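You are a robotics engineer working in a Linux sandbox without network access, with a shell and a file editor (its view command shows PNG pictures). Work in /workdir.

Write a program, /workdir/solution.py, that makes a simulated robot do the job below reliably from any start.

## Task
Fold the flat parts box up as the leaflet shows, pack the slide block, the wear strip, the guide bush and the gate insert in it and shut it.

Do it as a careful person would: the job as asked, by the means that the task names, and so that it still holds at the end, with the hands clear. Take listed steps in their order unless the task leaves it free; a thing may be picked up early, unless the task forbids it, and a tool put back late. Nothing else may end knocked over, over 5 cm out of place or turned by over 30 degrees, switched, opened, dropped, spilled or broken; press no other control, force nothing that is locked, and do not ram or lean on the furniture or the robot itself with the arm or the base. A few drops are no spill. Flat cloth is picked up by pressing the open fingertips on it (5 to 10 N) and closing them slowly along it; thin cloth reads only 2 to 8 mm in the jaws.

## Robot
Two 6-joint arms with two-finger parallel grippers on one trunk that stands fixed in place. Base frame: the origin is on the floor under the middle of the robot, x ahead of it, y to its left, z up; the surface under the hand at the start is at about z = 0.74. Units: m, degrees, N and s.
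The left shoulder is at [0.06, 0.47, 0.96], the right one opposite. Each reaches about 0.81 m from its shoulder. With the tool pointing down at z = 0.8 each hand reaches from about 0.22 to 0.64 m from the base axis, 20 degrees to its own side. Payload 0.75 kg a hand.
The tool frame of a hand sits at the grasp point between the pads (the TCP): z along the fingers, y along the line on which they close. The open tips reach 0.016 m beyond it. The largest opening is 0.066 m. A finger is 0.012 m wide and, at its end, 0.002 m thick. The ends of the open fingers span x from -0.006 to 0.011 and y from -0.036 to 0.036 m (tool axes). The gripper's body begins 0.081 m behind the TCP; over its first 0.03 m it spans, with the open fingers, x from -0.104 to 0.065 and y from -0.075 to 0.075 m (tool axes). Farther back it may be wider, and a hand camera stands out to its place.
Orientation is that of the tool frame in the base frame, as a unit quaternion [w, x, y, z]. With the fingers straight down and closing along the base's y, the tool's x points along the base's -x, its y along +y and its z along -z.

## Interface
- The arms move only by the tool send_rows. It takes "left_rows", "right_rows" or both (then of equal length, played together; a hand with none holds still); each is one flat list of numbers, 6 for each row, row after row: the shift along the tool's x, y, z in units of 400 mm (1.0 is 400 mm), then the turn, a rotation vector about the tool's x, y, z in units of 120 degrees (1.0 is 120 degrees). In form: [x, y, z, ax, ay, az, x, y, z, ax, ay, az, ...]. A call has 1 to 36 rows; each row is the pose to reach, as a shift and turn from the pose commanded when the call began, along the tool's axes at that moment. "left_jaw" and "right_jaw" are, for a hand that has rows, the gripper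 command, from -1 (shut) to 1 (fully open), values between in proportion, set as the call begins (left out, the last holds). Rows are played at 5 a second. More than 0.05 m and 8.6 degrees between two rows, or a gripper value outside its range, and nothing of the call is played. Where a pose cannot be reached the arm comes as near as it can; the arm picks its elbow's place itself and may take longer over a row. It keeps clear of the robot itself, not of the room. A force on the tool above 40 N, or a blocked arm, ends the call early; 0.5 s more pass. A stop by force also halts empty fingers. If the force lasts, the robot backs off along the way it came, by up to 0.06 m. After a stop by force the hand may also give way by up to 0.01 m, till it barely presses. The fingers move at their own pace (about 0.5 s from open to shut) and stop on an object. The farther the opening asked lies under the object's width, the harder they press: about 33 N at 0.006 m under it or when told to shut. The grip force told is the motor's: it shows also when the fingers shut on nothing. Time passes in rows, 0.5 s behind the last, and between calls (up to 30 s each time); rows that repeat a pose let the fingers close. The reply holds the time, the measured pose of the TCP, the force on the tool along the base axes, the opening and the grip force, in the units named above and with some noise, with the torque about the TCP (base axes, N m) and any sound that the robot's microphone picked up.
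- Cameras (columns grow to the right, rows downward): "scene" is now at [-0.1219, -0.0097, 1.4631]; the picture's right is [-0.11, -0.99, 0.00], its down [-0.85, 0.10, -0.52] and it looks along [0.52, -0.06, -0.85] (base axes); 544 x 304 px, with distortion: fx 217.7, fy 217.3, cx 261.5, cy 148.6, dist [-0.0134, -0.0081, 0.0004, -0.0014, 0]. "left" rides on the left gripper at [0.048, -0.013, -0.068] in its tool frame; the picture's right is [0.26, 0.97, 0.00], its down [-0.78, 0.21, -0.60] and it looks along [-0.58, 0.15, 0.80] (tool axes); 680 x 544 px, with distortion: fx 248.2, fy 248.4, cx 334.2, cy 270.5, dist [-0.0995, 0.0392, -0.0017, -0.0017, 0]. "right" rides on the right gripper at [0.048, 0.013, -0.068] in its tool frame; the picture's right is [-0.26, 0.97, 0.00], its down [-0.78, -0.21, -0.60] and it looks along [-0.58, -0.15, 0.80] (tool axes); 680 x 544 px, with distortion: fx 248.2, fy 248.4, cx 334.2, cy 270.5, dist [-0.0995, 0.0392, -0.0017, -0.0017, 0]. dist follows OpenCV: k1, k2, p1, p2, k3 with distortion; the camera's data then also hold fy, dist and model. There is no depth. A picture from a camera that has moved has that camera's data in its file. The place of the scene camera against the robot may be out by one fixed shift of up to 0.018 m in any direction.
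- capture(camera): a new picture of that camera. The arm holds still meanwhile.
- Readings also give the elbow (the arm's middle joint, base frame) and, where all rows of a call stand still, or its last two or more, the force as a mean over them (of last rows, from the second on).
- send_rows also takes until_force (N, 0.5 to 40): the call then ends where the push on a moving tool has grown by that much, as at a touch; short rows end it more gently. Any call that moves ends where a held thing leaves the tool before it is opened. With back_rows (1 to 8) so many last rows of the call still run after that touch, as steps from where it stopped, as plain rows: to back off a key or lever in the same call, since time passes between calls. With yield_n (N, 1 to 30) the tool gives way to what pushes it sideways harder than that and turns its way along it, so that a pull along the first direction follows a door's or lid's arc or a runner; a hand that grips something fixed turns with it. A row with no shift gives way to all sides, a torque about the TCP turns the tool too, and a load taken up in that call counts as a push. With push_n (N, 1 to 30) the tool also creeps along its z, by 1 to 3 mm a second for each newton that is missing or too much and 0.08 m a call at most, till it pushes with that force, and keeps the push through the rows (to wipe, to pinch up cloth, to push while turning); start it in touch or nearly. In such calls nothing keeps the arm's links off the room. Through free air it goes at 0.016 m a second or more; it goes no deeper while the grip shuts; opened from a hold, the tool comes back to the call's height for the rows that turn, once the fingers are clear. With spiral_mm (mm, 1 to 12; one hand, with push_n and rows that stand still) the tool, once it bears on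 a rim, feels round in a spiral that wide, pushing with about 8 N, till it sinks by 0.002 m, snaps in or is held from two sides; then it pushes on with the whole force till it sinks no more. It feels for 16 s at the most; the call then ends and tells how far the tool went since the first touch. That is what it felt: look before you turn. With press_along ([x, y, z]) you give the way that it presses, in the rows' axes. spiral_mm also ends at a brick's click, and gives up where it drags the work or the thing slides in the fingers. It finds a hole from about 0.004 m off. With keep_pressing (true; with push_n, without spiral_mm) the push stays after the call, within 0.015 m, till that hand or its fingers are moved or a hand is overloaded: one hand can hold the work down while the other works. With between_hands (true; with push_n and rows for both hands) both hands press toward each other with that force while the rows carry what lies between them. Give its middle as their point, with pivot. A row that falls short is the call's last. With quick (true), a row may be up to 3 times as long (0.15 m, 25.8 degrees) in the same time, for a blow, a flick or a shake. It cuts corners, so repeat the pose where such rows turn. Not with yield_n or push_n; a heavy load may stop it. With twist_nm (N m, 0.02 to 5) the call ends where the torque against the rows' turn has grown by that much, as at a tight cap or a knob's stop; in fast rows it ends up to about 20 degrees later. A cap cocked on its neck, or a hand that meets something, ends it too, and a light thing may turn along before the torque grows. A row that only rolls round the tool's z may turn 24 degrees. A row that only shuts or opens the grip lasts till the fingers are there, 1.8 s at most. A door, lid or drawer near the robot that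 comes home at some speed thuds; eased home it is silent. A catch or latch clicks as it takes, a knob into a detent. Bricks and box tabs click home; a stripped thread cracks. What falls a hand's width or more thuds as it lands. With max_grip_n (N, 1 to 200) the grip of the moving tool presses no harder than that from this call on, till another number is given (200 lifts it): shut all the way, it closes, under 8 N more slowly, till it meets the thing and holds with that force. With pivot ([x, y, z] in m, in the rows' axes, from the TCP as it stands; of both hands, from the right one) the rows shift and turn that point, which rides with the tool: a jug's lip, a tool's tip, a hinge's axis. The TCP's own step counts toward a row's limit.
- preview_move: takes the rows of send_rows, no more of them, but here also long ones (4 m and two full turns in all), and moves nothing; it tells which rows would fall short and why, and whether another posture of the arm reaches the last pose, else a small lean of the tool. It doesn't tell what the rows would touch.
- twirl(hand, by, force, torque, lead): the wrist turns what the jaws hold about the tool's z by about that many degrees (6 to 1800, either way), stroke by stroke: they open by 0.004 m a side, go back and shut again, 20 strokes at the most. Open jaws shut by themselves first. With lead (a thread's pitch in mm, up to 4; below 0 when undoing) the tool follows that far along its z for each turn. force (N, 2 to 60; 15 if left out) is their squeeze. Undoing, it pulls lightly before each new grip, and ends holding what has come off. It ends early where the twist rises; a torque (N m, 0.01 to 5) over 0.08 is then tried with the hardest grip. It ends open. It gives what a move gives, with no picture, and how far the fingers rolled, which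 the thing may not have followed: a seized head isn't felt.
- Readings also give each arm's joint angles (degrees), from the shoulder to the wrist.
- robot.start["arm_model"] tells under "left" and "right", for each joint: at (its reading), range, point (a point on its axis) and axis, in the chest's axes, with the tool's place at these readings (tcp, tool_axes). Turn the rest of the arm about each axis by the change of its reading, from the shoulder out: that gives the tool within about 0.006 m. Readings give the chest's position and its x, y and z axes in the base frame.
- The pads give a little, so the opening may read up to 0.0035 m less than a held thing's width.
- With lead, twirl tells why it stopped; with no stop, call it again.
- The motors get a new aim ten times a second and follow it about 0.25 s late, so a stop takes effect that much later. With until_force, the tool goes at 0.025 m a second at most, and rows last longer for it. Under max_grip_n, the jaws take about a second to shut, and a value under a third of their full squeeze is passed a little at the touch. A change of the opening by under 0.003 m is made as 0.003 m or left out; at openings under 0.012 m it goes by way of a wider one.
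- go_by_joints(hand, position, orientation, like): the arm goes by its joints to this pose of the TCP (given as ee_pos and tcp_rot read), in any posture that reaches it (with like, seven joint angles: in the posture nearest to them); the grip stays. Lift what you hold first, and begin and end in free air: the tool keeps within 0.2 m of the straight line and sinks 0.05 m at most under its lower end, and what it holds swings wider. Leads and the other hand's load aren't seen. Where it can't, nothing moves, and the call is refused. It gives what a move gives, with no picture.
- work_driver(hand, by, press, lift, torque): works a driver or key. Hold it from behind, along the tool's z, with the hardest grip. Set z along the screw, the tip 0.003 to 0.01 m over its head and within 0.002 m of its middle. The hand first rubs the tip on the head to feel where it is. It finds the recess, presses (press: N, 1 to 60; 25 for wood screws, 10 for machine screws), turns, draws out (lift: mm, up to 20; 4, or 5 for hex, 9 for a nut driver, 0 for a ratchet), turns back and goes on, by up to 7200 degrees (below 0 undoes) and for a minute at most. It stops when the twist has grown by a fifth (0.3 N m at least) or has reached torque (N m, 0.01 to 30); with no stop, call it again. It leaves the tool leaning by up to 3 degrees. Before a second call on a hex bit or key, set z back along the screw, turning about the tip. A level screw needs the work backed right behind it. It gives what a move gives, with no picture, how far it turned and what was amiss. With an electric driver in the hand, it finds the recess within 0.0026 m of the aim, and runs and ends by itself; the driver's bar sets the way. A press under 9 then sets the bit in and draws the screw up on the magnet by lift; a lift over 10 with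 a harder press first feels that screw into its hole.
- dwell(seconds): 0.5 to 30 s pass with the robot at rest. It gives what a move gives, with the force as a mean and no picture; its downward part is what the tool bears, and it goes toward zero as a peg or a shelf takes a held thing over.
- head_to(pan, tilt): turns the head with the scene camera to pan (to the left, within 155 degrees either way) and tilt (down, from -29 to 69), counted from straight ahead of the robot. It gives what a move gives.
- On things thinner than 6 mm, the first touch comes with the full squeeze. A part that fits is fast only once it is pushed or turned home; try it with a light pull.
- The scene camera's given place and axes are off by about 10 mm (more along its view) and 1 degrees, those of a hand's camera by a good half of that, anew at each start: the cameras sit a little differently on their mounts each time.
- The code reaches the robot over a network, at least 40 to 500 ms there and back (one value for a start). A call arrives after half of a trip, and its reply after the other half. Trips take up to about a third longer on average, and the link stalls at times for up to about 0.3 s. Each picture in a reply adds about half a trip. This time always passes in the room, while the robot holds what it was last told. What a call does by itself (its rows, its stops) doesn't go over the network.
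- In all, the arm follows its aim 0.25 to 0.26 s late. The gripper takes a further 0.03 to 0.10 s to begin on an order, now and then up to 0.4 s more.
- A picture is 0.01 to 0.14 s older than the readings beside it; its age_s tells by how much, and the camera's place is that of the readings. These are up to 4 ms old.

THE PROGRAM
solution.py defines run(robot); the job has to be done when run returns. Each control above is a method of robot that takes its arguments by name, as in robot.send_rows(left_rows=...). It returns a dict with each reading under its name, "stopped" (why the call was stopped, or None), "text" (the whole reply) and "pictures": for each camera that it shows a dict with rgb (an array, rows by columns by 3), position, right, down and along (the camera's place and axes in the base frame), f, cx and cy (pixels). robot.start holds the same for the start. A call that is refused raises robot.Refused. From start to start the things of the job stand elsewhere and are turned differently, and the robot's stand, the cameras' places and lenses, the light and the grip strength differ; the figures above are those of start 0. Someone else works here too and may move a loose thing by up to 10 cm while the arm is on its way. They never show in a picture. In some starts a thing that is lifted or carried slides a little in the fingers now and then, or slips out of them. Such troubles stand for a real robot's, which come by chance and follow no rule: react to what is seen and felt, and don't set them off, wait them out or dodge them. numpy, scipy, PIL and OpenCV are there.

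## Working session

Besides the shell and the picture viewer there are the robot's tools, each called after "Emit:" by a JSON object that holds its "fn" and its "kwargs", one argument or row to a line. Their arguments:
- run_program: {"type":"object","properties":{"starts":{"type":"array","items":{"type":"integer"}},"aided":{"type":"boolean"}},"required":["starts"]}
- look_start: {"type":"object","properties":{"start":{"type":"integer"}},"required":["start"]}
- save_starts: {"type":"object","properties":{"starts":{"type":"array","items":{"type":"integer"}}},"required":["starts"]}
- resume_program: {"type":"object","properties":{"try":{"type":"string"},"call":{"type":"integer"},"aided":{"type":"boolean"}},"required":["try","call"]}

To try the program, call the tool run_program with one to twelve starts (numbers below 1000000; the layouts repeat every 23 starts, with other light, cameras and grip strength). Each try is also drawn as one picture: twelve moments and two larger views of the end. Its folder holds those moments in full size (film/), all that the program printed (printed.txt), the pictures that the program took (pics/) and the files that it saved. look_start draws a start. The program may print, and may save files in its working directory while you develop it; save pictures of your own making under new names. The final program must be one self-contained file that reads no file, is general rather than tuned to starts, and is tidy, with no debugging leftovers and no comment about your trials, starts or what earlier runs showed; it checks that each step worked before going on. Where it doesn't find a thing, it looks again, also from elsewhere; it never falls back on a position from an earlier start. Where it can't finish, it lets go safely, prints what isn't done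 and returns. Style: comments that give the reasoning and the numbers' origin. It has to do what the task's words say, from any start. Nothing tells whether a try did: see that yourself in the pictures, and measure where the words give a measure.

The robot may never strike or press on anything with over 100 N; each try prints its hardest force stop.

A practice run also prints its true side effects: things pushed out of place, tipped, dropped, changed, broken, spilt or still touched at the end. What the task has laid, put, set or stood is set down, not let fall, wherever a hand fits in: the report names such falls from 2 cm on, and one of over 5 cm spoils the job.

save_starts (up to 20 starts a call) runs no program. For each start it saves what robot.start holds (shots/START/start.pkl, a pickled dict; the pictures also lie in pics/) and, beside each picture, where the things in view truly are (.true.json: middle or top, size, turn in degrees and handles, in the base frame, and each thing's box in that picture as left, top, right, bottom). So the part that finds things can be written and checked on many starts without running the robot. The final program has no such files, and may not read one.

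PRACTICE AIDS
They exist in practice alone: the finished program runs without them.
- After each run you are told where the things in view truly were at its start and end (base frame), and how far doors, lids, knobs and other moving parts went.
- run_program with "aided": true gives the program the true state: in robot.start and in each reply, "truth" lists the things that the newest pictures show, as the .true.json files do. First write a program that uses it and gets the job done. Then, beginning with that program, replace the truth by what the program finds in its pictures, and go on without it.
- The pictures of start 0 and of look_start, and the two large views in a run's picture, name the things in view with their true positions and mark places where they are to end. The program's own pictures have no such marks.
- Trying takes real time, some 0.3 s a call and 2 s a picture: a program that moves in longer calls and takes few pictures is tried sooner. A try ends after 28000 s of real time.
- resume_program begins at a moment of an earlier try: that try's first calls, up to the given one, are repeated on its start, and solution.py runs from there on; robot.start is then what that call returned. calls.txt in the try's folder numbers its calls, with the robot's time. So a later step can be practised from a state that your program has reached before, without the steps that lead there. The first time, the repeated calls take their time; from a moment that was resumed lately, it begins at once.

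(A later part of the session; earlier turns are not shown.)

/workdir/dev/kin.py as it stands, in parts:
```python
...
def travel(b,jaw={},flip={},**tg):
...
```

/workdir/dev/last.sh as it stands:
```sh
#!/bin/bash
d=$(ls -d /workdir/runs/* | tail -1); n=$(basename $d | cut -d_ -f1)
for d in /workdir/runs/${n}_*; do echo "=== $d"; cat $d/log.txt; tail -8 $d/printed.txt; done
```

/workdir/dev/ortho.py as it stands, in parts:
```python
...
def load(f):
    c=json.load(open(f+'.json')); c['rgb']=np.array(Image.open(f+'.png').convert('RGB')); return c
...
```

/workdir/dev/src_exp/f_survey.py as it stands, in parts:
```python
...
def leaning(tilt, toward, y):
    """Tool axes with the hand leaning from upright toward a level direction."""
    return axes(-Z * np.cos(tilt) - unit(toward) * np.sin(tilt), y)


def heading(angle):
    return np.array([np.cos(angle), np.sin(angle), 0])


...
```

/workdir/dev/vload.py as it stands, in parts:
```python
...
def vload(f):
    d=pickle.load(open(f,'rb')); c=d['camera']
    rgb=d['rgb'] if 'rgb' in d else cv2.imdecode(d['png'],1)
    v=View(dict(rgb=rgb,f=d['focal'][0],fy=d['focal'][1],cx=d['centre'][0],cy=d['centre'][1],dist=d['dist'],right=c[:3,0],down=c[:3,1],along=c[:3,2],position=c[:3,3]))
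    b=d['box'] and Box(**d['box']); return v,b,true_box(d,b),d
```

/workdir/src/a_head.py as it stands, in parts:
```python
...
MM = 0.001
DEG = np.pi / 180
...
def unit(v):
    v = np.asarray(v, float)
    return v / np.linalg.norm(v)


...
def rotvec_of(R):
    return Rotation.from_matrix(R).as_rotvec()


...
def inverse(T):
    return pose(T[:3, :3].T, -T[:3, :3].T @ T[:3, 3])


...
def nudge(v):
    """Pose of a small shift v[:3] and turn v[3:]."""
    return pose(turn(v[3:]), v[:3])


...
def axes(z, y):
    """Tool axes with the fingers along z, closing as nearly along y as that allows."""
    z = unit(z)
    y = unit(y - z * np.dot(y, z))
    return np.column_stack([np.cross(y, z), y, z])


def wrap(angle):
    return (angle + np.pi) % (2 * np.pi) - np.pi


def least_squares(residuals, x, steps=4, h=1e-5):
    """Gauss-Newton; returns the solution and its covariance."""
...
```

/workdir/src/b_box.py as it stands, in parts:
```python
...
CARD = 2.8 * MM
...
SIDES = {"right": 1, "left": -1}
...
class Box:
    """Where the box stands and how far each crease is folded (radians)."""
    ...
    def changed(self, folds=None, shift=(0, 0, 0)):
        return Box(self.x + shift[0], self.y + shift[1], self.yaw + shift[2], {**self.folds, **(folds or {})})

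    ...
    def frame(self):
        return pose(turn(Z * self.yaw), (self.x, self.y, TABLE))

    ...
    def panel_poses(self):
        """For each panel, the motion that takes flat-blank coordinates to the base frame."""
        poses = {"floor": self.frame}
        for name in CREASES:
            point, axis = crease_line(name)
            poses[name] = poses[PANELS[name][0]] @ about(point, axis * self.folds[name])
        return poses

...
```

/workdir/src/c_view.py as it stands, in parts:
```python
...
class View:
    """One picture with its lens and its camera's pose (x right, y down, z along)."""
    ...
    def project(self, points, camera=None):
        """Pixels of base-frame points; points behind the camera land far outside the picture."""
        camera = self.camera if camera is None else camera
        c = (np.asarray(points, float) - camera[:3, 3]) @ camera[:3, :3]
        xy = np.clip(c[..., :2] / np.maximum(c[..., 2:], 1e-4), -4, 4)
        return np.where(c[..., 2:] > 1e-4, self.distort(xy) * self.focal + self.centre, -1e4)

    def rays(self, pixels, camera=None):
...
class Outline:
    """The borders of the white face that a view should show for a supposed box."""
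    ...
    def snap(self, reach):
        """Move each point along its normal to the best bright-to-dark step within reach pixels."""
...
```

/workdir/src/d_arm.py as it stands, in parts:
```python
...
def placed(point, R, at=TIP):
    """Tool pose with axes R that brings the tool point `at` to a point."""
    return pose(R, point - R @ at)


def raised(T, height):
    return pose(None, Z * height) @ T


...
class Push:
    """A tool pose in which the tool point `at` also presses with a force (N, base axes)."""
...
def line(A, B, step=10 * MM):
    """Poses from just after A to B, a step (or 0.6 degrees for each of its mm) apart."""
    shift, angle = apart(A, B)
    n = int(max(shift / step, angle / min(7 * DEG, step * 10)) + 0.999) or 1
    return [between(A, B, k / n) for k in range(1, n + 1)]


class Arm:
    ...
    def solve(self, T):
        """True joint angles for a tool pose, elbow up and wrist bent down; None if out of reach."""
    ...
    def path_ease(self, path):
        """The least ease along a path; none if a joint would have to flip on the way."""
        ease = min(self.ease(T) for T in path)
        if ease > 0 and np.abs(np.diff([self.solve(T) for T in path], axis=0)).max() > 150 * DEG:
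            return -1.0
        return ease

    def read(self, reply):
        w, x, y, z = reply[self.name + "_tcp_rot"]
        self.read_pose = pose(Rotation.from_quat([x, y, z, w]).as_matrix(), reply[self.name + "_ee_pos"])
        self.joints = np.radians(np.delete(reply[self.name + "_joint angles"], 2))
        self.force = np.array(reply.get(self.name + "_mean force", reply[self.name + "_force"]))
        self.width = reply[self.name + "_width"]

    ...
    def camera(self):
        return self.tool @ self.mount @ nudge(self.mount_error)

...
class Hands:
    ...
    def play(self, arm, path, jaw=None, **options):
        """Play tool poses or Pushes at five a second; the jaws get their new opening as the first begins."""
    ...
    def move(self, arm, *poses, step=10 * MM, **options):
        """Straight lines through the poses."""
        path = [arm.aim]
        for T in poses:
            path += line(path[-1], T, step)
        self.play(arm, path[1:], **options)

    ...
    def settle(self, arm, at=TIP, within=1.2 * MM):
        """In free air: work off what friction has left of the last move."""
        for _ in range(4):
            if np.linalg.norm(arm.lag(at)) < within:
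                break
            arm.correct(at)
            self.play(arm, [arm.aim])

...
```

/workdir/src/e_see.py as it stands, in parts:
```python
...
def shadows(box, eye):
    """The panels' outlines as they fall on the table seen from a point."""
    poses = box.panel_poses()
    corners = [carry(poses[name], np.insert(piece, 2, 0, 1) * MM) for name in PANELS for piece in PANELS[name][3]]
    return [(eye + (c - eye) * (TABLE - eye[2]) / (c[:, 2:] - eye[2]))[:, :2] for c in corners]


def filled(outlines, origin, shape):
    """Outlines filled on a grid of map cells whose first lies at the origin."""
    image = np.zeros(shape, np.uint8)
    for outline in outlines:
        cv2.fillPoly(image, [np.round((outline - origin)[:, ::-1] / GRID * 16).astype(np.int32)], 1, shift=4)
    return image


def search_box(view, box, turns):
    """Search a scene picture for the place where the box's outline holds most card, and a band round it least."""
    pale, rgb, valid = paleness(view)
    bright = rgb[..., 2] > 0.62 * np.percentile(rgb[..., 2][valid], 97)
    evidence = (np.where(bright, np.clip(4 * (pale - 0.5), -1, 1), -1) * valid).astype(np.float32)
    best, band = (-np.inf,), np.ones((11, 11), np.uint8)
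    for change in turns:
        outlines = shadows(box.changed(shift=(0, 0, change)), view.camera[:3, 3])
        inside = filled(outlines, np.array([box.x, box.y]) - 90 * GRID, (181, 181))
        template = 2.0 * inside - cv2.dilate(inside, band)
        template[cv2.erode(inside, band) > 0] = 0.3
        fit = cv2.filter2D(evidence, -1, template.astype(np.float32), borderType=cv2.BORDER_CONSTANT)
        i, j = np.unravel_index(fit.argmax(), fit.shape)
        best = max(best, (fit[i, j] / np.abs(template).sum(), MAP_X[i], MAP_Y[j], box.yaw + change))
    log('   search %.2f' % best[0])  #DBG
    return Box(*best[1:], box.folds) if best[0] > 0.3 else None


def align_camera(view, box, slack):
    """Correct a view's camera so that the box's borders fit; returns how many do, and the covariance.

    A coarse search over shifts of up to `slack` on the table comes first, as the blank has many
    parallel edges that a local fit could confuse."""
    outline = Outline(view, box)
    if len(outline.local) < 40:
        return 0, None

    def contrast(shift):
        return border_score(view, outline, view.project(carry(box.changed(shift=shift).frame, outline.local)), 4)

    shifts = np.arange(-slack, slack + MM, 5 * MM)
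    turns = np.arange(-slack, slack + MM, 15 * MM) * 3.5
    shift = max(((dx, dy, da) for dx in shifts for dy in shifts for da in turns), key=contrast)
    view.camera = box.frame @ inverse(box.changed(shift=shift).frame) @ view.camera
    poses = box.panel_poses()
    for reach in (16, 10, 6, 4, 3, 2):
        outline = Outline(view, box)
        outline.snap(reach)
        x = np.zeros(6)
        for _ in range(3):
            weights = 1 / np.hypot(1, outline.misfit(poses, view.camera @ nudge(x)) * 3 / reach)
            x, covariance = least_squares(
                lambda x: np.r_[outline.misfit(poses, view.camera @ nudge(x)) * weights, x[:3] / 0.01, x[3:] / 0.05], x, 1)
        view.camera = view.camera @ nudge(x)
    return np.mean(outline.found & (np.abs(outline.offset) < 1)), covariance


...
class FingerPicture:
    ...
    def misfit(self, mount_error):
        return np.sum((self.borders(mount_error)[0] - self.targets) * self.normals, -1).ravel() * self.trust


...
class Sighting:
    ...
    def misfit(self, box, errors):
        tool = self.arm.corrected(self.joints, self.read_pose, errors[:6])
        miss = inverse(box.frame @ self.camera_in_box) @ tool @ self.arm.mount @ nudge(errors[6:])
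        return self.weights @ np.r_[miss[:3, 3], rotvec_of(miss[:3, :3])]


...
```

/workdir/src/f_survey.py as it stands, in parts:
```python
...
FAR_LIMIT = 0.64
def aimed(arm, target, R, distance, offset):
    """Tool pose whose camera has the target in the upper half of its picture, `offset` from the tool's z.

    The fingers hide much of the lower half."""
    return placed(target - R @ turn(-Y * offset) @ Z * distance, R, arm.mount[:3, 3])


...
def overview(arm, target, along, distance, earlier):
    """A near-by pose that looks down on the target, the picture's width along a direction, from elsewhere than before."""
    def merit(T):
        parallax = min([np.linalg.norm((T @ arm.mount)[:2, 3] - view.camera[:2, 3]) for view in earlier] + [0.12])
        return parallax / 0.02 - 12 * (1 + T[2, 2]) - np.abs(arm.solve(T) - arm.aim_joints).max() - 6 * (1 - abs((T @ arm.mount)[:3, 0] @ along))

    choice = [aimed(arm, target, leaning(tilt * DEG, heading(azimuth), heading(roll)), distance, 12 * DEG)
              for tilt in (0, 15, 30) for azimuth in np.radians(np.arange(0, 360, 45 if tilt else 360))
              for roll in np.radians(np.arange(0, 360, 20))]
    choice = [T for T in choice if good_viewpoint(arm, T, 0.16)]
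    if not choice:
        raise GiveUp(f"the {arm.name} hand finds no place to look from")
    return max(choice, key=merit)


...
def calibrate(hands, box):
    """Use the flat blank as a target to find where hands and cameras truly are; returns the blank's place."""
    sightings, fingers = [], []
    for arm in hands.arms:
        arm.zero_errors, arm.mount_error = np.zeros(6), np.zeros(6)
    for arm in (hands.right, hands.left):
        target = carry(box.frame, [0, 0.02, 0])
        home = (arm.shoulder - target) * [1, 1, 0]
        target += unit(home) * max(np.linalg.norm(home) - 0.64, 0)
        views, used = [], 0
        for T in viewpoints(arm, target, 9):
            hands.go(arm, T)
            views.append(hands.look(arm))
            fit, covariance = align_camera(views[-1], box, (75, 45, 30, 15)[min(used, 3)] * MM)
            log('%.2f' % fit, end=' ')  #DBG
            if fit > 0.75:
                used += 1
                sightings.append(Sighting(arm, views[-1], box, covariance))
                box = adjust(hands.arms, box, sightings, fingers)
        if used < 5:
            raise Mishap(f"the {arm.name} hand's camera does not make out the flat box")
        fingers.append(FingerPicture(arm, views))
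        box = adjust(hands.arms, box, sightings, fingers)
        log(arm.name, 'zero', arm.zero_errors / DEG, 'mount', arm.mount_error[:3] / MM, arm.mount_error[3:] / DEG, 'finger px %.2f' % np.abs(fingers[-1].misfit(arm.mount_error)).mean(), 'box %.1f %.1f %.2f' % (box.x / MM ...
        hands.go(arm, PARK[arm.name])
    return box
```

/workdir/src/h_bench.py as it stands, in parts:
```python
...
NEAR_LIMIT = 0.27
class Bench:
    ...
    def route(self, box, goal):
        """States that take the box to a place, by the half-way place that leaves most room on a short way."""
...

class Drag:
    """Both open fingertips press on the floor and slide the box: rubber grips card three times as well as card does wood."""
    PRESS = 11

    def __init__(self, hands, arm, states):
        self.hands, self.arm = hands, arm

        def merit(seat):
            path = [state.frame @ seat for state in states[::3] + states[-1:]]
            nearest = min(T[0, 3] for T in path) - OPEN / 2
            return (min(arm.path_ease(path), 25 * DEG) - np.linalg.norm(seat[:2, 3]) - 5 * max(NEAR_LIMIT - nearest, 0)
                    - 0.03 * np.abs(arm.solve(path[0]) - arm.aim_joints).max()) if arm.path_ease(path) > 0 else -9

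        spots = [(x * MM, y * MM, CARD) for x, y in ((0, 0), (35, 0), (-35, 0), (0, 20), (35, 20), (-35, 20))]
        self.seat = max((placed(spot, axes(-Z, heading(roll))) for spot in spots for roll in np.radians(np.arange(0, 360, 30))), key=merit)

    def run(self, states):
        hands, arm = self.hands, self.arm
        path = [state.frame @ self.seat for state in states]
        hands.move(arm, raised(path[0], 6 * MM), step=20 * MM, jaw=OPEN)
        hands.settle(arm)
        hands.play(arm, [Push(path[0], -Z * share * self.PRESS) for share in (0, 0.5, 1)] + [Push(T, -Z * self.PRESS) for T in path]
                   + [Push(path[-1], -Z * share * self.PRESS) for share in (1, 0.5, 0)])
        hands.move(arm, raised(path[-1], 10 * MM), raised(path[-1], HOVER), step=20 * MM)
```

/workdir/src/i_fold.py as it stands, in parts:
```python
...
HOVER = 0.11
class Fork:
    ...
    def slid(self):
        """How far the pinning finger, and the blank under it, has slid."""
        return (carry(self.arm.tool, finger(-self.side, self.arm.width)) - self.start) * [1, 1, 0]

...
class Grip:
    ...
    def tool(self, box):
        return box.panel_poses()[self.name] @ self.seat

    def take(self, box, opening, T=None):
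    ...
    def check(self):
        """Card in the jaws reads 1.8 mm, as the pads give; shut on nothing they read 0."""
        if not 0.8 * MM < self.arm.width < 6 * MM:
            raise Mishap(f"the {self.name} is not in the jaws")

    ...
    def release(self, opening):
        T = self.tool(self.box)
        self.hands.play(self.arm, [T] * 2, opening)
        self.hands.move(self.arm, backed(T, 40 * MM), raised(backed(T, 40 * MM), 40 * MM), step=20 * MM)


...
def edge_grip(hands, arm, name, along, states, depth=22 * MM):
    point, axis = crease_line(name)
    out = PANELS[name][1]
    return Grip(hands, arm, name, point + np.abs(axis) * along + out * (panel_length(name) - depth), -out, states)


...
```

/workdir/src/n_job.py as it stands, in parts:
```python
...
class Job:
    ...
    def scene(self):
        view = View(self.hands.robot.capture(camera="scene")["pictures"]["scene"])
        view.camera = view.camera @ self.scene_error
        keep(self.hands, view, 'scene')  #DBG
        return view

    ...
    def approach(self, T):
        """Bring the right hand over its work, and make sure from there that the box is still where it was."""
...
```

```bash
cd /workdir; cat src/n_job.py
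```

```text
# ---------------------------------------------------------------- the job
# Where the box best stands for each step (x, y, yaw). Flat panels are prised up with their crease
# pointing at the right shoulder, as the wrist can lean both ways only about that line; the roll
# and the packing need the box within the left arm's reach too.
FOR_SIDES, FOR_FRONT, FOR_ROLL = (0.335, -0.30, -66), (0.37, -0.27, -150), (0.36, -0.17, -83)
FOR_WINGS, FOR_FLAP, FOR_PACKING = (0.31, -0.335, -65), (0.33, -0.19, -156), (0.33, -0.10, -155)
EARS = {"right front ear": FOR_SIDES, "left front ear": FOR_FRONT, "right back ear": FOR_FRONT, "left back ear": FOR_FRONT}
GOOD_FIT = 0.62   # share of the borders found; a wrong pose finds under half


class Job:
    def __init__(self, robot):
        self.hands = Hands(robot)
        self.box = self.bench = None
        self.views = []   # pictures of the box since it was last touched
        self.scene_error = np.eye(4)

    # ---- seeing
    def scene(self):
        view = View(self.hands.robot.capture(camera="scene")["pictures"]["scene"])
        view.camera = view.camera @ self.scene_error
        keep(self.hands, view, 'scene')  #DBG
        return view

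    def park(self, *arms):
        for arm in arms:
            if apart(arm.aim, PARK[arm.name])[0] > 20 * MM:
                self.hands.go(arm, PARK[arm.name])

    def survey(self):
        """Find the blank, calibrate on it, and map the free table. It must lie still through all of it."""
        hands, every_yaw = self.hands, np.radians(np.arange(-180, 180, 3))
        for pan, tilt in ((-15, 54), (-15, 54), (-35, 50), (5, 50)):
            try:
                self.park(*hands.arms)
                hands.take(hands.robot.head_to(pan=pan, tilt=tilt))
                before = search_box(self.scene(), Box(0, 0, 0), every_yaw)
                if before is None:
                    continue
                self.box = calibrate(hands, before)
                scene = self.scene()
                after = search_box(scene, before, every_yaw)
                if after is None or moved(before, after):
                    continue
                given = scene.camera
                scene.camera = self.box.frame @ inverse(after.frame) @ given
                align_camera(scene, self.box, 10 * MM)
                self.scene_error = inverse(given) @ scene.camera
                calibrated(self)  #DBG
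                self.look_over({}, count=2)
                self.bench = Bench([scene, self.scene()], self.box)
                return
            except Mishap as why:
                print("looking again:", why)
                self.let_go()
        raise GiveUp("the flat box was not found")

    def fits(self, unsure, slack, guesses=({},)):
        """Fit the box to the newest pictures, starting from each guess at its folds; True if one agrees with them."""
        box = max((follow(self.views[-3:], self.box.bent(**guess), unsure, slack) for guess in guesses), key=lambda box: box.fit)
        box = judged(self, box, unsure)  #DBG
        good = box.fit > GOOD_FIT and all(box.doubt[name] < 3 * DEG for name in unsure)
        self.box = box if good else self.box
        return good

    def take_overviews(self, unsure, count):
        arm, box = self.hands.right, self.box
        target = np.mean([points.mean(0) for points in (box.rims(["floor", "lid"]), box.rims(unsure or ["floor"]))], 0)
        for _ in range(count):
            self.hands.go(arm, overview(arm, target, box.frame[:3, 1], 0.31, self.views[-2:]))
            self.views.append(self.hands.look(arm))

    def look_over(self, unsure, guesses=({},), count=1):
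        """Find the box after it was touched. If it is not as expected, look from elsewhere, then search the table."""
        self.take_overviews(unsure, count)
        if self.fits(unsure, 24 * MM, guesses):
            return
        self.views = self.views[-1:]
        self.take_overviews(unsure, 1)
        if self.fits(unsure, 40 * MM, guesses):
            return
        for widen in (0, 30):
            self.park(*self.hands.arms)
            self.box = search_box(self.scene(), self.box, np.radians(np.arange(-60, 61, 3))) or self.box
            self.views = []
            self.take_overviews(unsure, 3)
            bent = {name: int(angle / DEG) for name, angle in self.box.folds.items() if widen and angle > 10 * DEG}
            if self.fits({**{name: (angle - widen, angle + widen) for name, angle in bent.items()}, **unsure}, 24 * MM, guesses):
                return
        raise GiveUp("the box cannot be made out")

    def approach(self, T):
        """Bring the right hand over its work, and make sure from there that the box is still where it was."""
        arm, planned = self.hands.right, self.box
        self.hands.go(arm, T)
        self.views.append(self.hands.look(arm))
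        if not self.fits({}, 8 * MM):
            self.views = []
            self.look_over({}, count=2)
            self.hands.go(arm, T)
        if moved(planned, self.box):
            raise Mishap("the box has been moved")

    # ---- trying, and trying again
    def let_go(self):
        """Open a little, draw the fingers straight out and rise; the left hand goes home."""
        hands = self.hands
        for arm in hands.arms:
            for _ in range(3):
                try:
                    arm.restart()
                    if carry(arm.tool, TIP)[2] < TABLE + 0.16:
                        hands.move(arm, raised(arm.aim, 3 * MM), jaw=min(arm.width + 14 * MM, OPEN), max_grip_n=FULL_GRIP)
                        hands.move(arm, backed(arm.aim, 40 * MM), raised(backed(arm.aim, 40 * MM), 60 * MM))
                    if arm is hands.left:
                        self.park(arm)
                    break
                except Mishap as why:
                    print("letting go:", why)

    def attempt(self, action, unsure, guesses=({},)):
        """Do something to the box, then see what has come of it."""
        hands = self.hands
        for step in (action, lambda: None, lambda: None):
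            try:
                step()
                self.views = [hands.look(hands.right)]
                return self.look_over(unsure, guesses)
            except Mishap as why:
                print("mishap:", why)
                log('  MISHAP', why)  #DBG
                self.let_go()
        raise GiveUp("the right hand cannot move freely")

    def stand(self, wanted, ease, drift=(0, 0, 0)):
        """Slide the box to where the next step has room and ease, unless it has them already."""
        def slide():
            drag = Drag(self.hands, self.hands.right, self.bench.route(self.box, place))
            self.approach(raised(self.box.frame @ drag.seat, HOVER))
            drag.run(self.bench.route(self.box, place))
            self.box = place.changed(self.box.folds)

        for _ in range(3):
            place = self.bench.stand(self.box, wanted, ease, drift)
            if not moved(self.box, place):
                return
            log(' slide to', bstr(place)[:24])  #DBG
            self.attempt(slide, {})

    # ---- folding
    def angle(self, name):
        return self.box.folds[name] / DEG

    def prise_up(self, name, along, wanted, ease=lambda box: np.inf):
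        """Bring a flat panel to rest at 18 degrees or more, so that a finger fits under its edge."""
        def fork(box):
            return Fork(self.hands, self.hands.right, box, name, along)

        def pump():
            self.approach(fork(self.box).hover)
            working = fork(self.box)
            try:
                working.pump()
            finally:
                self.box = self.box.changed(shift=working.slid())
                working.leave()

        drift = -PANELS[name][1] * 35 * MM
        for _ in range(6):
            if self.angle(name) >= 18:
                return
            self.stand(wanted, lambda box: min(fork(box).ease, ease(box.changed(shift=box.frame[:3, :3] @ drift))), drift)
            log(' pump', name)  #DBG
            self.attempt(pump, {name: (-4, 64)})
        if self.angle(name) < 18:
            raise GiveUp(f"the {name} does not come up")

    def crease(self, name, along, wanted, enough, deepest=136, stages=None):
        """Fold a panel until it rests at `enough` degrees."""
        def grip(box, depth=22 * MM):
            states = [box.changed({name: angle * DEG}) for angle in np.linspace(50, deepest, 4)]
            return edge_grip(self.hands, self.hands.right, name, along, states, depth)

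        def bend():
            steep = self.angle(name) > 50
            held = grip(self.box, 13 * MM if steep and stages else 22 * MM)
            self.approach(raised(held.tool(self.box.changed({name: 90 * DEG})), 80 * MM) if steep else held.hover)
            if steep:
                held.take(self.box, 40 * MM)
                held.check()
            else:
                held.scoop(self.box, self.box.changed({name: max(self.angle(name) + 10, min(self.angle(name) + 27, 55)) * DEG}))
            self.box = held.box
            held.bend(90, 2)
            held.bend(deepest)
            if steep and stages:
                return held.flatten(stages)
            held.bend(0.6 * (deepest - 15) + 6, 1)
            if not stages:
                return held.release(44 * MM)
            held.take_higher(9 * MM)
            held.bend(deepest)
            held.flatten(stages)

        for _ in range(4):
            self.prise_up(name, along, wanted, lambda box: grip(box).ease)
            self.stand(wanted, lambda box: grip(box).ease)
            log(' bend', name)  #DBG
            self.attempt(bend, {name: (0, 110), **{ear: (-24, 4) for ear in family(name)[1:]}})
            if self.angle(name) >= enough:
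                return
        raise GiveUp(f"the {name} does not stay up")

    def ear(self, name):
        side = PANELS[name][0]

        def grip(box):
            return ear_grip(self.hands, self.hands.right, box, name)

        def turn_in():
            held = grip(self.box)
            self.approach(held.hover)
            rest, upright = self.box.folds[side], self.box.changed({side: 90 * DEG})
            # The open jaws meet the leaning ear half way; their squeeze then sets the side upright.
            T = held.tool(upright)
            T[:2, 3] += (carry(held.tool(self.box), TIP) - carry(T, TIP))[:2] / 2
            held.take(upright, 44 * MM, T)
            held.check()
            held.bend(163, 5)
            held.bend(92, 5)
            held.release(30 * MM)
            self.box = held.box.changed({side: rest})

        for _ in range(4):
            if self.angle(name) >= 78:
                return
            self.stand(EARS[name], lambda box: grip(box).ease)
            log(' ear', name)  #DBG
            self.attempt(turn_in, {name: (-30, 110)})
        if self.angle(name) < 78:
            raise GiveUp(f"the {name} does not stay in")

    def roll(self):
        hands = self.hands

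        def roll_over():
            self.approach(Roll(hands, self.box).hover)
            hold = holding_grip(hands, self.box)
            hands.go(hands.left, hold.hover)
            hold.take(self.box, 26 * MM)
            hold.check()
            hold.bring(self.box.bent(left_side=80), 10)
            self.box, self.views = hold.box, [hands.look(hands.right)]
            self.fits({}, 8 * MM)
            roll = Roll(hands, self.box)
            roll.raise_wall(hold)
            roll.hook()
            hands.play(hands.left, [Push(hold.tool(hold.box), -Z * force) for force in (12, 6, 0)])
            hold.release(26 * MM)
            roll.lock()
            self.park(hands.left)
            roll.leave()

        locked = dict(front=90, top=83, inner=97, left_side=89, right_side=89, left_front_ear=90, right_front_ear=90)
        for _ in range(4):
            self.prise_up("front", 0, FOR_FRONT)
            self.stand(FOR_ROLL, lambda box: Roll(hands, box).ease())
            log(' roll')  #DBG
            self.attempt(roll_over, {"front": (10, 94), "top": (0, 90)}, (locked, dict(front=45, top=10), dict(front=45, top=40)))
            if self.angle("front") > 84 and self.angle("top") > 70:
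                return
        raise GiveUp("the front wall's tabs are not in their slots")

    def raise_back(self):
        """By the flap, bring back wall and lid upright; they sink back to about 36 degrees."""
        hands = self.hands

        def grip(box):
            return edge_grip(hands, hands.right, "flap", 0, [box, box.bent(back=40, lid=9), box.bent(back=84, lid=14)])

        def ease(box):
            return min(grip(box).ease, Lid(hands, hands.right, box.bent(back=36)).ease, packing_ease(hands.left, box))

        def lift():
            held = grip(self.box)
            self.approach(held.hover)
            held.take(self.box, 44 * MM)
            held.check()
            for back, lid in ((40, 9), (84, 14), (38, 0)):
                held.bring(held.box.bent(back=back, lid=lid), 0, 15 * MM)
            held.release(44 * MM)
            self.box = held.box

        for _ in range(3):
            self.stand(FOR_PACKING, ease)
            log(' lift')  #DBG
            self.attempt(lift, {"back": (0, 60)})
            if self.angle("back") > 26:
                return
        raise GiveUp("the back wall does not come up")

    def shut(self):
        hands = self.hands

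        def close():
            self.approach(Lid(hands, hands.right, self.box).hover)
            lid = Lid(hands, hands.right, self.box)
            lid.push_over()
            lid.tuck()

        for _ in range(3):
            log(' shut')  #DBG
            self.attempt(close, {"lid": (-10, 100)}, (dict(back=88, lid=93, flap=86), dict(back=45, lid=30), dict(back=60, lid=50)))
            if self.angle("back") > 82 and self.angle("back") + self.angle("lid") > 174:
                return
        raise GiveUp("the lid does not stay shut")

    def steps(self):
        return ([("find the box", self.survey)]
                + [(f"raise the {side} side", lambda side=side: self.crease(side + " side", 0, FOR_SIDES, 78, stages=PRESS_DOWN)) for side in SIDES]
                + [(f"turn the {ear} in", lambda ear=ear: self.ear(ear)) for ear in EARS]
                + [("crease the inner wall", lambda: self.crease("inner", 0, FOR_FRONT, 62, 140)),
                   ("roll the front wall and lock its tabs", self.roll)]
                + [(f"fold the {side} wing", lambda side=side: self.crease(side + " wing", 0.2, FOR_WINGS, 85, stages=PRESS_FLAT)) for side in SIDES]
                + [("fold the flap", lambda: self.crease("flap", 0, FOR_FLAP, 44, 102)), ("raise the back wall", self.raise_back)]
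                + [(f"pack the {name}", lambda name=name: self.pack(name)) for name in PARTS]
                + [("shut the lid", self.shut)])


def moved(a, b):
    return np.hypot(a.x - b.x, a.y - b.y) > 10 * MM or abs(wrap(a.yaw - b.yaw)) > 4 * DEG


def run(robot):
    job = Job(robot)
    job, first = begin(job, robot)  #DBG
    left = job.steps()
    left = left[first:LAST]  #DBG
    try:
        while left:
            checkpoint(job, left[0][0])  #DBG
            left[0][1]()
            left.pop(0)
    except (GiveUp, Mishap) as why:
        print(f"Stopped: {why}. Not done: " + "; ".join(what for what, _ in left) + ".")
        log('GAVE UP', left[0][0], why)  #DBG
        job.let_go()
    try:
        job.park(*job.hands.arms)
    except Mishap as why:
        print("The hands could not go home:", why)
    finish(job, left)  #DBG
```

```bash
cd /workdir; dev/last.sh | cut -c1-190 | head -150; grep -n "def shift_box" -A28 dev/lib_old.py; cat dev/layouts.py
```

```text
=== /workdir/runs/070_start0
STEP 0 find the box call 0 t=0 real 0
   search 0.81
0.89 0.99 0.97 0.99 0.98 0.91 0.99 0.94 0.89 right zero [ 0.  -0.   0.   0.3  1.6  0.4] mount [-5.  -3.5  5.9] [-0.2  0.4  0.5] finger px 0.15 box 346.1 -145.7 -97.86
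0.94 0.97 0.87 0.89 0.91 1.00 0.98 0.96 0.94 left zero [ 1.3  0.5 -0.4 -4.6  2.1  0.1] mount [ 1.7 -1.2 -1.1] [-0.7  0.1 -0.5] finger px 0.20 box 345.3 -143.8 -97.99
   search 0.81
OFF [-6.7  2.2  0. ] scene err [ 33.3 105.4 -19.2] [ 4.1 -2.1  0.7]
  seen 67 fit 0.96 err 1 -1 0   | [345.3 -143.8 y-98.0]
STEP 1 raise the right side call 68 t=109 real 137
 slide to [335.0 -300.0 y-66.0] 
   route room 29 of 15
  seen 71 fit 0.96 err 0 -1 0   | [345.3 -143.8 y-98.0]
   route room 29 of 15
  seen 81 fit 0.57 err -1 1 1   | [338.3 -277.8 y-83.0]
  seen 84 fit 0.99 err 1 -0 1   | [338.3 -277.8 y-83.0]
 pump right side
  seen 87 fit 0.98 err 0 -0 0   | [338.3 -277.8 y-83.0]
    . squeezed (span 62.5) A (-13.7 2.5) B (48.9 -0.1) w 62.6 g 9.3 [  3.7 -10.3  27.8] 
    . tilted A (-21.8 2.7) B (38.0 11.2) w 60.5 g 9.0 [ -5.3 -10.2  21.8] 
    . tilted A (-27.4 3.2) B (20.8 33.6) w 57.0 g 7.9 [  2.2 -12.9  31.2] 
    . squeezed (span 60.5) A (-13.1 3.1) B (45.0 0.2) w 58.1 g 5.7 [ 4.6 -9.1 16.4] 
    . tilted A (-23.5 3.4) B (14.4 33.2) w 48.3 g 7.8 [ 2.9 -9.8 23.3] 
  seen 106 fit 0.96 doubt 1.0 err 0 -2 1   | [337.3 -241.8 y-89.0] RS=26
 slide to [335.0 -300.0 y-66.0] RS
   route room 29 of 15
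  seen 109 fit 0.96 err 0 -1 1   | [337.3 -241.8 y-89.0]
   route room 29 of 15
  seen 117 fit 0.95 err -0 -0 0   | [342.3 -286.8 y-84.0]
 bend right side
  seen 120 fit 0.94 err -0 -0 0   | [342.3 -286.8 y-84.0]
   grip 8.8 [ 0.1 -0.4  0.3]   risen 2.1 [-0.2 -2.2 -1.1]
   STOP stops so far: 1, the hardest at 40 N / stopped in row 3 (right hand): the force on the tool passed its limit at 40 N (the readings are from after the stop); the commanded pose is now
   flatten 13 [354 -301 741 y-85 t0] RS=143 RBE=-16 RFE=-15 [0.3 0.6 3.9] [0. 0. 0.]
   STOP stops so far: 1, the hardest at 40 N / stopped in row 6 (right hand): the held thing left the tool; the commanded pose is now the measured one
  MISHAP stopped in row 6 (right hand): the held thing left the tool; the commanded pose is now the measured one
  seen 144 fit 0.95 doubt 0.8 err 0 -1 0   | [349.3 -276.8 y-85.0] RS=81 RBE=-2 RFE=-2
STEP 2 raise the left side call 144 t=233 real 324
 pump left side
  seen 147 fit 0.95 err -0 -1 0   | [349.3 -276.8 y-85.0]
    . squeezed (span 62.5) A (-13.5 2.6) B (45.6 -0.4) w 59.2 g 5.1 [ 1.3 12.4 13.7] 
    . tilted A (-25.0 2.7) B (26.3 9.5) w 51.8 g 9.3 [ 0.4  8.  14.3] 
    . tilted A (-26.8 3.2) B (14.0 30.3) w 49.0 g 7.8 [-1.8  6.8 26.2] 
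    . squeezed (span 60.5) A (-14.4 2.4) B (46.1 -0.4) w 60.5 g 5.0 [-0.3  7.7 13.9] 
    . tilted A (-22.6 3.5) B (13.5 32.3) w 46.2 g 4.4 [ 2.7  7.9 16.4] 
  seen 166 fit 0.94 doubt 0.9 err -1 -0 0   | [361.3 -315.8 y-81.0] RS=80 LS=18 RBE=-2 RFE=-2
 slide to [335.0 -300.0 y-66.0] RS
   route room -4 of -4
  seen 169 fit 0.91 err -0 -1 0   | [361.3 -315.8 y-81.0]
   route room -5 of -5
  seen 180 fit 0.89 err -0 -1 -0   | [341.3 -301.8 y-78.0]
 bend left side
  seen 183 fit 0.87 err -1 -1 -0   | [341.3 -301.8 y-78.0]
   grip 5.6 [-0.1  0.3  0.1]   risen 3.5 [-1.7  2.3 -0.4]
   STOP stops so far: 1, the hardest at 40 N / stopped in row 10 (right hand): the held thing left the tool; the commanded pose is now the measured one
  MISHAP stopped in row 10 (right hand): the held thing left the tool; the commanded pose is now the measured one
  seen 197 fit 0.17 doubt 8.0 err -11 32 -9 LS+64 LFE+3 LBE-20 WRONG | [359.3 -333.8 y-72.0] RS=80 LS=24 RBE=-2 RFE=-2
  seen 200 fit 0.19 doubt 2.8 err -9 28 -8 LS+82 WRONG | [359.3 -333.8 y-72.0] RS=80 LS=24 RBE=-2 RFE=-2
   search 0.71
  seen 211 fit 0.89 doubt 0.7 err 1 1 0   | [359.3 -333.8 y-72.0] RS=80 LS=24 RBE=-2 RFE=-2
 bend left side
  seen 214 fit 0.86 err 0 0 0 RS+3  | [359.3 -333.8 y-72.0]
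   grip 8.0 [0.5 0.  0. ]   risen 2.1 [-3.2  2.9 -2.3]
   flatten 13 [366 -323 741 y-71 t0] RS=80 LS=148 RBE=-2 LBE=-24 RFE=-2 LFE=-24 [-1.   7.8 25.2] [0.9 2.3 1.4]
  seen 236 fit 0.92 doubt 1.4 err 1 1 -0   | [363.3 -327.8 y-70.0] RS=80 LS=84 RBE=-2 LBE=-10 RFE=-2 LFE=-10
STEP 3 turn the right front ear in call 236 t=380 real 580
 ear right front ear
  seen 239 fit 0.92 err 1 -1 -0   | [363.3 -327.8 y-70.0]
   grip 1.8 [2.1 0.1 0.6]  seen 253 fit 0.94 doubt 0.4 err 1 -1 1   | [365.3 -330.8 y-72.0] RS=82 LS=84 RBE=-2 LBE=-10 RFE=83 LFE=-10
STEP 4 turn the left front ear in call 253 t=411 real 627
 slide to [370.0 -270.0 y-150.0] R
   route room -5 of -5
  seen 256 fit 0.93 err 1 -1 0   | [365.3 -330.8 y-72.0]
   route room -6 of -6
  seen 264 fit 0.06 err 22 43 -79  WRONG | [362.3 -329.8 y-75.0] RS=81 LS=83 RBE=-2 LBE=-10 RFE=83 LFE=-10
  seen 267 fit 0.12 err 37 38 -87  WRONG | [362.3 -329.8 y-75.0] RS=81 LS=83 RBE=-2 LBE=-10 RFE=83 LFE=-10
   search 0.51
GAVE UP turn the left front ear in the right hand finds no place to look from
END FAILED t=444 real 682 [369 -332 741 y-75 t0] RS=81 LS=83 RBE=-2 LBE=-10 RFE=83 LFE=-10
mishap: stopped in row 6 (right hand): the held thing left the tool; the commanded pose is now the measured one
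mishap: stopped in row 10 (right hand): the held thing left the tool; the commanded pose is now the measured one
Stopped: the right hand finds no place to look from. Not done: turn the left front ear in; turn the right back ear in; turn the left back ear in; crease the inner wall; roll the front wall a
=== /workdir/runs/070_start2
STEP 0 find the box call 0 t=0 real 0
   search 0.92
0.99 0.98 0.94 0.92 1.00 0.93 0.98 1.00 0.96 right zero [-0.   0.1 -0.1  0.9  2.5  1. ] mount [ 5.3  4.5 13.3] [-0.2  0.2  0.6] finger px 0.25 box 420.4 -97.3 173.81
0.94 0.80 0.90 0.94 0.90 0.93 0.92 0.95 0.96 left zero [ 1.6  0.4 -0.4 -3.3  0.5 -2.1] mount [ 2.7  0.3 -0.2] [-0.1  0.6  0. ] finger px 0.21 box 424.0 -100.6 173.23
   search 0.91
OFF [-6.  -1.6  0. ] scene err [ -5.8  27.2 -14. ] [ 1.   0.1 -0.2]
  seen 67 fit 0.98 err -0 -1 -1   | [424.0 -100.6 y174.0]
STEP 1 raise the right side call 68 t=97 real 128
 slide to [335.0 -300.0 y-66.0] 
   route room 29 of 15
  seen 71 fit 0.98 err 0 -1 -1   | [424.0 -100.6 y174.0]
   route room 29 of 15
  seen 81 fit 0.13 err -23 -36 91  WRONG | [382.0 -242.6 y-166.0] 
  seen 84 fit 0.04 err -55 -18 114  WRONG | [382.0 -242.6 y-166.0] 
   search 0.51
  seen 95 fit 0.10 err 13 -109 166  WRONG | [382.0 -242.6 y-166.0] 
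   search 0.74
  seen 106 fit 0.16 err 24 -118 177  WRONG | [382.0 -242.6 y-166.0] 
GAVE UP raise the right side the box cannot be made out
END FAILED t=151 real 208 [388 -241 741 y-166 t0]
Stopped: the box cannot be made out. Not done: raise the right side; raise the left side; turn the right front ear in; turn the left front ear in; turn the right back ear in; turn the left b
=== /workdir/runs/070_start8
STEP 0 find the box call 0 t=0 real 0
   search 0.88
0.96 0.94 0.90 0.99 0.99 0.94 0.99 0.93 0.88 right zero [ 0.   0.2  0.  -4.9  0.7 -1.1] mount [0.2 0.2 0.4] [ 0.3 -0.3  0.4] finger px 0.17 box 445.7 -320.0 -168.13
1.00 0.94 0.95 0.91 0.96 0.94 0.98 0.96 0.90 left zero [ 0.7  0.4 -0.5  0.9 -2.9  2.1] mount [-7.  -0.1 -5.7] [-0.7  0.7 -0.3] finger px 0.21 box 443.3 -313.6 -167.48
   search 0.88
OFF [-1.7 -6.6  0. ] scene err [ 4.3 17.6 -9. ] [1.2 0.5 0.7]
  seen 67 fit 0.98 err 0 -2 -0   | [443.3 -313.6 y-167.0]
STEP 1 raise the right side call 68 t=122 real 149
 slide to [335.0 -300.0 y-66.0] 
   route room 29 of 15
  seen 71 fit 0.98 err 0 -1 -0   | [443.3 -313.6 y-167.0]
   route room 29 of 15
  seen 81 fit 0.12 err -43 21 88  WRONG | [363.3 -301.6 y-156.0] 
  seen 84 fit 0.14 err 16 45 91  WRONG | [363.3 -301.6 y-156.0] 
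   search 0.40
  seen 95 fit 0.06 err 63 -97 145  WRONG | [363.3 -301.6 y-156.0] 
   search 0.76
  seen 106 fit 0.16 err 45 -112 177  WRONG | [363.3 -301.6 y-156.0] 
GAVE UP raise the right side the box cannot be made out
END FAILED t=194 real 239 [365 -295 741 y-156 t0]
Stopped: the box cannot be made out. Not done: raise the right side; raise the left side; turn the right front ear in; turn the left front ear in; turn the right back ear in; turn the left b
12:def shift_box(H,a,box,x,y,yaw):
13-    gs=[]
14-    for name in ('right side','left side'):
15-        up=box.changed({name:88*DEG}); there=Box(x,y,yaw*DEG,up.folds)
16-        g=edge_grip(H,a,name,0,[blend(up,there,k/4) for k in range(5)]); gs.append((g.ease,name,g,up,there))
17-    _,name,g,up,there=max(gs,key=lambda k:k[0]); log('shift by',name,g.ease/DEG)
18-    H.go(a,raised(g.tool(up),.08)); box=see(H,a,box); rest=box.folds[name]; up=box.changed({name:88*DEG})
19-    g.take(up,44*MM); g.bring(Box(x,y,yaw*DEG,up.folds),1,15*MM); g.release(44*MM)
20-    return see(H,a,g.box.changed({name:rest}))
21-def pin_pose(l,p):
22-    to=(l.shoulder-p)*[1,1,0]
23-    for t in range(20,60,3):
24-        T=placed(p,leaning(t*DEG,to,np.cross(to,Z)),TIP+X*4*MM*0)
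25-        if l.ease(T)>8*DEG: log('pin lean',t,l.solve(T)/DEG); return T
26-    raise GiveUp('pin')
27-def straddle(box,x,y,z,tilt,opening,side=-1):
28-    R=box.frame[:3,:3]@turn(X*tilt*DEG)@axes(-Z,side*Y)
29-    return placed(carry(box.frame,np.array([x,y,z])*MM),R,finger(-side,opening*MM))
30-def fing(a,box,side=-1):
31-    return 'B%s A%s w%.1f F%s'%(inbox(box,carry(a.tool,finger(-side,a.width)))[1:],inbox(box,carry(a.tool,finger(side,a.width)))[1:],a.width/MM,a.force)
32-def tip(phi,top=35):
33-    tilt=top*np.clip((phi-40)/50,0,1); phi=phi*DEG
34-    u=np.array([-np.cos(phi),np.sin(phi)]); n=np.array([-np.sin(phi),-np.cos(phi)]); w=np.array([-np.sin(tilt*DEG),np.cos(tilt*DEG)])
35-    c=np.array([-71.4,1.4])+1.4*n
36-    return (*(c+56*u-9*w if phi<(90-tilt)*DEG else c+48*u),tilt)
37-def edge_press(H,l,box,press=15,along=0.,lean=26,opening=46):
38-    Rb=box.frame[:3,:3]
39-    R=Rb@leaning(lean*DEG,-X,Y)
40-    if R[:,0]@Rb[:,0]<0: R=Rb@leaning(lean*DEG,-X,-Y)
import json,numpy as np
LAY=[]
for s in range(23):
    d=json.load(open(f'/workdir/shots/{s}/pics/000_scene.true.json')); L=d if isinstance(d,list) else d.get('things',d)
    LAY.append({t['name']:t for t in L})
def rect(t):
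    a=np.radians(t['yaw']); R=np.array([[np.cos(a),-np.sin(a)],[np.sin(a),np.cos(a)]]); w,h=np.array(t['size'][:2])/2
    return np.array([[w,h],[-w,h],[-w,-h],[w,-h]])@R.T+t['centre'][:2]
```

```bash
cd /workdir; nproc; free -g | head -2; df -h /workdir | tail -1; du -sh runs; python3 - <<'E'
import re
def sub(f,a,b,n=1):
    s=open(f).read(); assert s.count(a)>=1,(f,a); open(f,'w').write(s.replace(a,b) if n==0 else s.replace(a,b,n))
s=open('src/h_bench.py').read()
s=s[:s.index('class Drag:')]
open('src/h_bench.py','w').write(s.rstrip()+'\n')
open('src/i_fold.py','a').write('''

class Drag:
    """The fingertips press on a flat ear and slide the blank: rubber grips card three times as well as card does wood.

    Pressed on the wide floor, the blank would slide but not turn with the hand."""
    PRESS = 14

    def __init__(self, hands, arm, states):
        self.hands, self.arm = hands, arm

        def merit(seat):
            path = [state.frame @ seat for state in states[::3] + states[-1:]]
            ease, points = arm.path_ease(path), np.array(path)[:, :3, 3]
            # The fingers can turn the blank by about a radian for each 0.1 m that they travel.
            tight = max(0.1 * abs(wrap(states[-1].yaw - states[0].yaw)) - np.linalg.norm(np.diff(points, axis=0), axis=1).sum(), 0)
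            return -9 if ease < 0 else (min(ease, 25 * DEG) - 3 * tight - 5 * max(NEAR_LIMIT + 0.02 - points[:, 0].min(), 0)
                                        - 0.03 * np.abs(arm.solve(path[0]) - arm.aim_joints).max())

        spots = [(sign * 116 * MM, y * MM, CARD) for side, sign in SIDES.items() for y in (-96, 94) if states[0].folds[side + " side"] < 5 * DEG]
        seats = [placed(spot, axes(-Z, heading(roll))) for spot in spots or [(0, 0, CARD)] for roll in np.radians(np.arange(0, 360, 30))]
        self.seat = max(seats, key=merit)
        self.hover = raised(states[0].frame @ self.seat, HOVER)

    def run(self, states):
        hands, arm = self.hands, self.arm
        path = [states[0].frame @ self.seat]
        for state in states[1:]:
            path += line(path[-1], state.frame @ self.seat, 14 * MM)
        hands.move(arm, raised(path[0], 6 * MM), step=20 * MM, jaw=26 * MM)
        hands.settle(arm)
        pulls = [Push(T, self.PRESS * (0.3 * unit(T[:3, 3] - last[:3, 3]) - Z)) for last, T in zip(path, path[1:])]
        hands.play(arm, [Push(path[0], -Z * share * self.PRESS) for share in (0, 0.5, 1)] + pulls
                   + [Push(path[-1], -Z * share * self.PRESS) for share in (1, 0.5, 0)])
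        hands.move(arm, raised(path[-1], 10 * MM), raised(path[-1], HOVER), step=20 * MM)


class Tow:
    """Once a side stands up, it is the handle by which the box is slid."""

    def __init__(self, hands, arm, states):
        def grip(name):
            lifted = {name: min(states[0].folds[name] + 10 * DEG, 88 * DEG)}
            return edge_grip(hands, arm, name, 0, [state.changed(lifted) for state in states[::3] + states[-1:]])

        self.held = max((grip(name) for name in upright_sides(states[0])), key=lambda grip: grip.ease)
        self.hover = raised(self.held.tool(self.held.box), 80 * MM)

    def run(self, states):
        held = self.held
        states = [state.changed({held.name: held.box.folds[held.name]}) for state in states]
        held.take(states[0], 44 * MM)
        held.check()
        held.hands.play(held.arm, [Push(held.tool(state), -Z) for state in states])
        held.box = states[-1]
        held.release(44 * MM)


def upright_sides(box):
    return [side + " side" for side in SIDES if box.folds[side + " side"] > 55 * DEG]
''')
sub('src/n_job.py','''            drag = Drag(self.hands, self.hands.right, self.bench.route(self.box, place))
            self.approach(raised(self.box.frame @ drag.seat, HOVER))
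            drag.run(self.bench.route(self.box, place))
''','''            means = (Tow if upright_sides(self.box) else Drag)(self.hands, self.hands.right, self.bench.route(self.box, place))
            self.approach(means.hover)
            means.run(self.bench.route(self.box, place))
''')
sub('src/n_job.py','search_box(self.scene(), self.box, np.radians(np.arange(-60, 61, 3))) or self.box','search_box(self.scene(), self.box) or self.box')
sub('src/n_job.py','hands, every_yaw = self.hands, np.radians(np.arange(-180, 180, 3))','hands = self.hands')
sub('src/n_job.py','Box(0, 0, 0), every_yaw)','Box(0, 0, 0))')
sub('src/n_job.py','search_box(scene, before, every_yaw)','search_box(scene, before)')
sub('src/e_see.py','def search_box(view, box, turns):','def search_box(view, box):')
sub('src/e_see.py','for change in turns:','for change in np.radians(np.arange(-180, 180, 3)):')
sub('src/f_survey.py','''    choice = [aimed(arm, target, leaning(tilt * DEG, heading(azimuth), heading(roll)), distance, 12 * DEG)''','''    away = (target - arm.shoulder) * [1, 1, 0]
    target = np.clip(target - unit(away) * max(np.linalg.norm(away) - 0.62, 0), [NEAR_LIMIT, -1, 0], [FAR_LIMIT - 0.05, 1, 1])
    choice = [aimed(arm, target, leaning(tilt * DEG, heading(azimuth), heading(roll)), distance, 12 * DEG)''')
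# cumulative prior in align_camera
sub('src/e_see.py','def align_camera(view, box, slack):','def align_camera(view, box, slack, spread):')
sub('src/e_see.py','''    poses = box.panel_poses()
    for reach in (16, 10, 6, 4, 3, 2):
        outline = Outline(view, box)
        outline.snap(reach)
        x = np.zeros(6)
        for _ in range(3):
            weights = 1 / np.hypot(1, outline.misfit(poses, view.camera @ nudge(x)) * 3 / reach)
            x, covariance = least_squares(
                lambda x: np.r_[outline.misfit(poses, view.camera @ nudge(x)) * weights, x[:3] / 0.01, x[3:] / 0.05], x, 1)
        view.camera = view.camera @ nudge(x)
''','''    poses, camera, x = box.panel_poses(), view.camera, np.zeros(6)
    for reach in (16, 10, 6, 4, 3, 2):
        outline = Outline(view, box)
        outline.snap(reach)
        for _ in range(3):
            weights = 1 / np.hypot(1, outline.misfit(poses, camera @ nudge(x)) * 3 / reach)
            x, covariance = least_squares(
                lambda x: np.r_[outline.misfit(poses, camera @ nudge(x)) * weights, x[:3] / spread, x[3:] / (3 * spread)], x, 1)
        view.camera = camera @ nudge(x)
''')
sub('src/f_survey.py','[min(used, 3)] * MM)','[min(used, 3)] * MM, 20 * MM)')
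sub('src/n_job.py','align_camera(scene, self.box, 10 * MM)','align_camera(scene, self.box, 10 * MM, 3 * MM)')
E
cat > /tmp/a1.py <<'E'
exec(open('/workdir/dev/vload.py').read())
def rview(run,m):
    c=m['camera']; rgb=cv2.imread(f"{run}/v{m['n']:04d}.jpg")[...,::-1].copy()
    v=View(dict(rgb=rgb,f=m['focal'][0],fy=m['focal'][1],cx=m['centre'][0],cy=m['centre'][1],dist=m['dist'],right=c[:3,0],down=c[:3,1],along=c[:3,2],position=c[:3,3])); v.n=m['n']; return v
for s in (0,2,8):
    run=f'/workdir/runs/070_start{s}'; M=pickle.load(open(run+'/meta.pkl','rb'))
    m=[m for m in M['views'] if m['cam']=='scene'][1]; box=Box(**m['box'])
    for sp in (20,5,3,1.5):
        v=rview(run,m); given=v.camera; after=search_box(v,box); v.camera=box.frame@inverse(after.frame)@given
        f,_=align_camera(v,box,10*MM,sp*MM); e=inverse(given)@v.camera
        P=np.array([[.65,-.3,.74],[.5,-.55,.74],[.4,.15,.74]]); r=v.rays(v.project(P,given)); o=v.camera[:3,3]
        print(s,sp,'%.2f'%f,e[:3,3]/MM,rotvec_of(e[:3,:3])/DEG,((o+r*((.74-o[2])/r[:,2:]))-P)[:,:2].ravel()/MM)
E
python3 /tmp/a1.py
```

```text
2
               total        used        free      shared  buff/cache   available
Mem:               3           0           3           0           0           3
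/dev/vda        252G  2.5G   79G   3% /
882M	runs
0 20 0.46 [ 37.9 104.1 -22. ] [ 4.  -2.4  1. ] [-30.    9.2 -47.4  16.4 -46.5  12.7]
0 5 0.60 [ 17.3  21.7 -10. ] [-0.  -1.3  0.3] [-27.5  13.2 -28.8  17.9 -24.1   9.1]
0 3 0.59 [ 18.9  26.8 -13.1] [ 0.2 -1.4  0.2] [-26.5  13.  -28.4  16.7 -26.2   9.9]
0 1.5 0.54 [ 20.3  31.1 -20.9] [ 0.4 -1.4 -0.5] [-24.5  14.1 -23.6  12.8 -33.6  11.4]
2 20 0.83 [ -6.3  26.9 -14.2] [ 0.9  0.2 -0.2] [ -6.3   4.6  -8.4   1.3 -15.2   8.6]
2 5 0.83 [ -9.3  23.7 -15.1] [ 0.7  0.4 -0.2] [ -7.3   4.4  -8.8   0.8 -15.    8.9]
2 3 0.84 [-10.9  20.6 -15.5] [ 0.5  0.5 -0.2] [ -8.3   4.5  -9.4   0.7 -14.8   9.1]
2 1.5 0.83 [-12.2  17.  -14.4] [ 0.3  0.5 -0.1] [-10.2   4.6 -11.1   1.6 -14.    8.8]
8 20 0.87 [ 4.  17.2 -9.3] [1.1 0.5 0.7] [  4.5 -20.2  -3.5 -21.5   1.2  -9.4]
8 5 0.88 [  3.1  11.7 -11. ] [0.8 0.6 0.7] [  3.5 -19.7  -3.8 -21.5   1.7  -8.7]
8 3 0.88 [  1.8   8.2 -10.6] [0.6 0.7 0.6] [  2.5 -19.6  -4.1 -21.4   2.   -9. ]
8 1.5 0.90 [ 1.   3.5 -7. ] [0.3 0.8 0.6] [  0.5 -19.3  -4.8 -20.3   2.4 -10.8]
```

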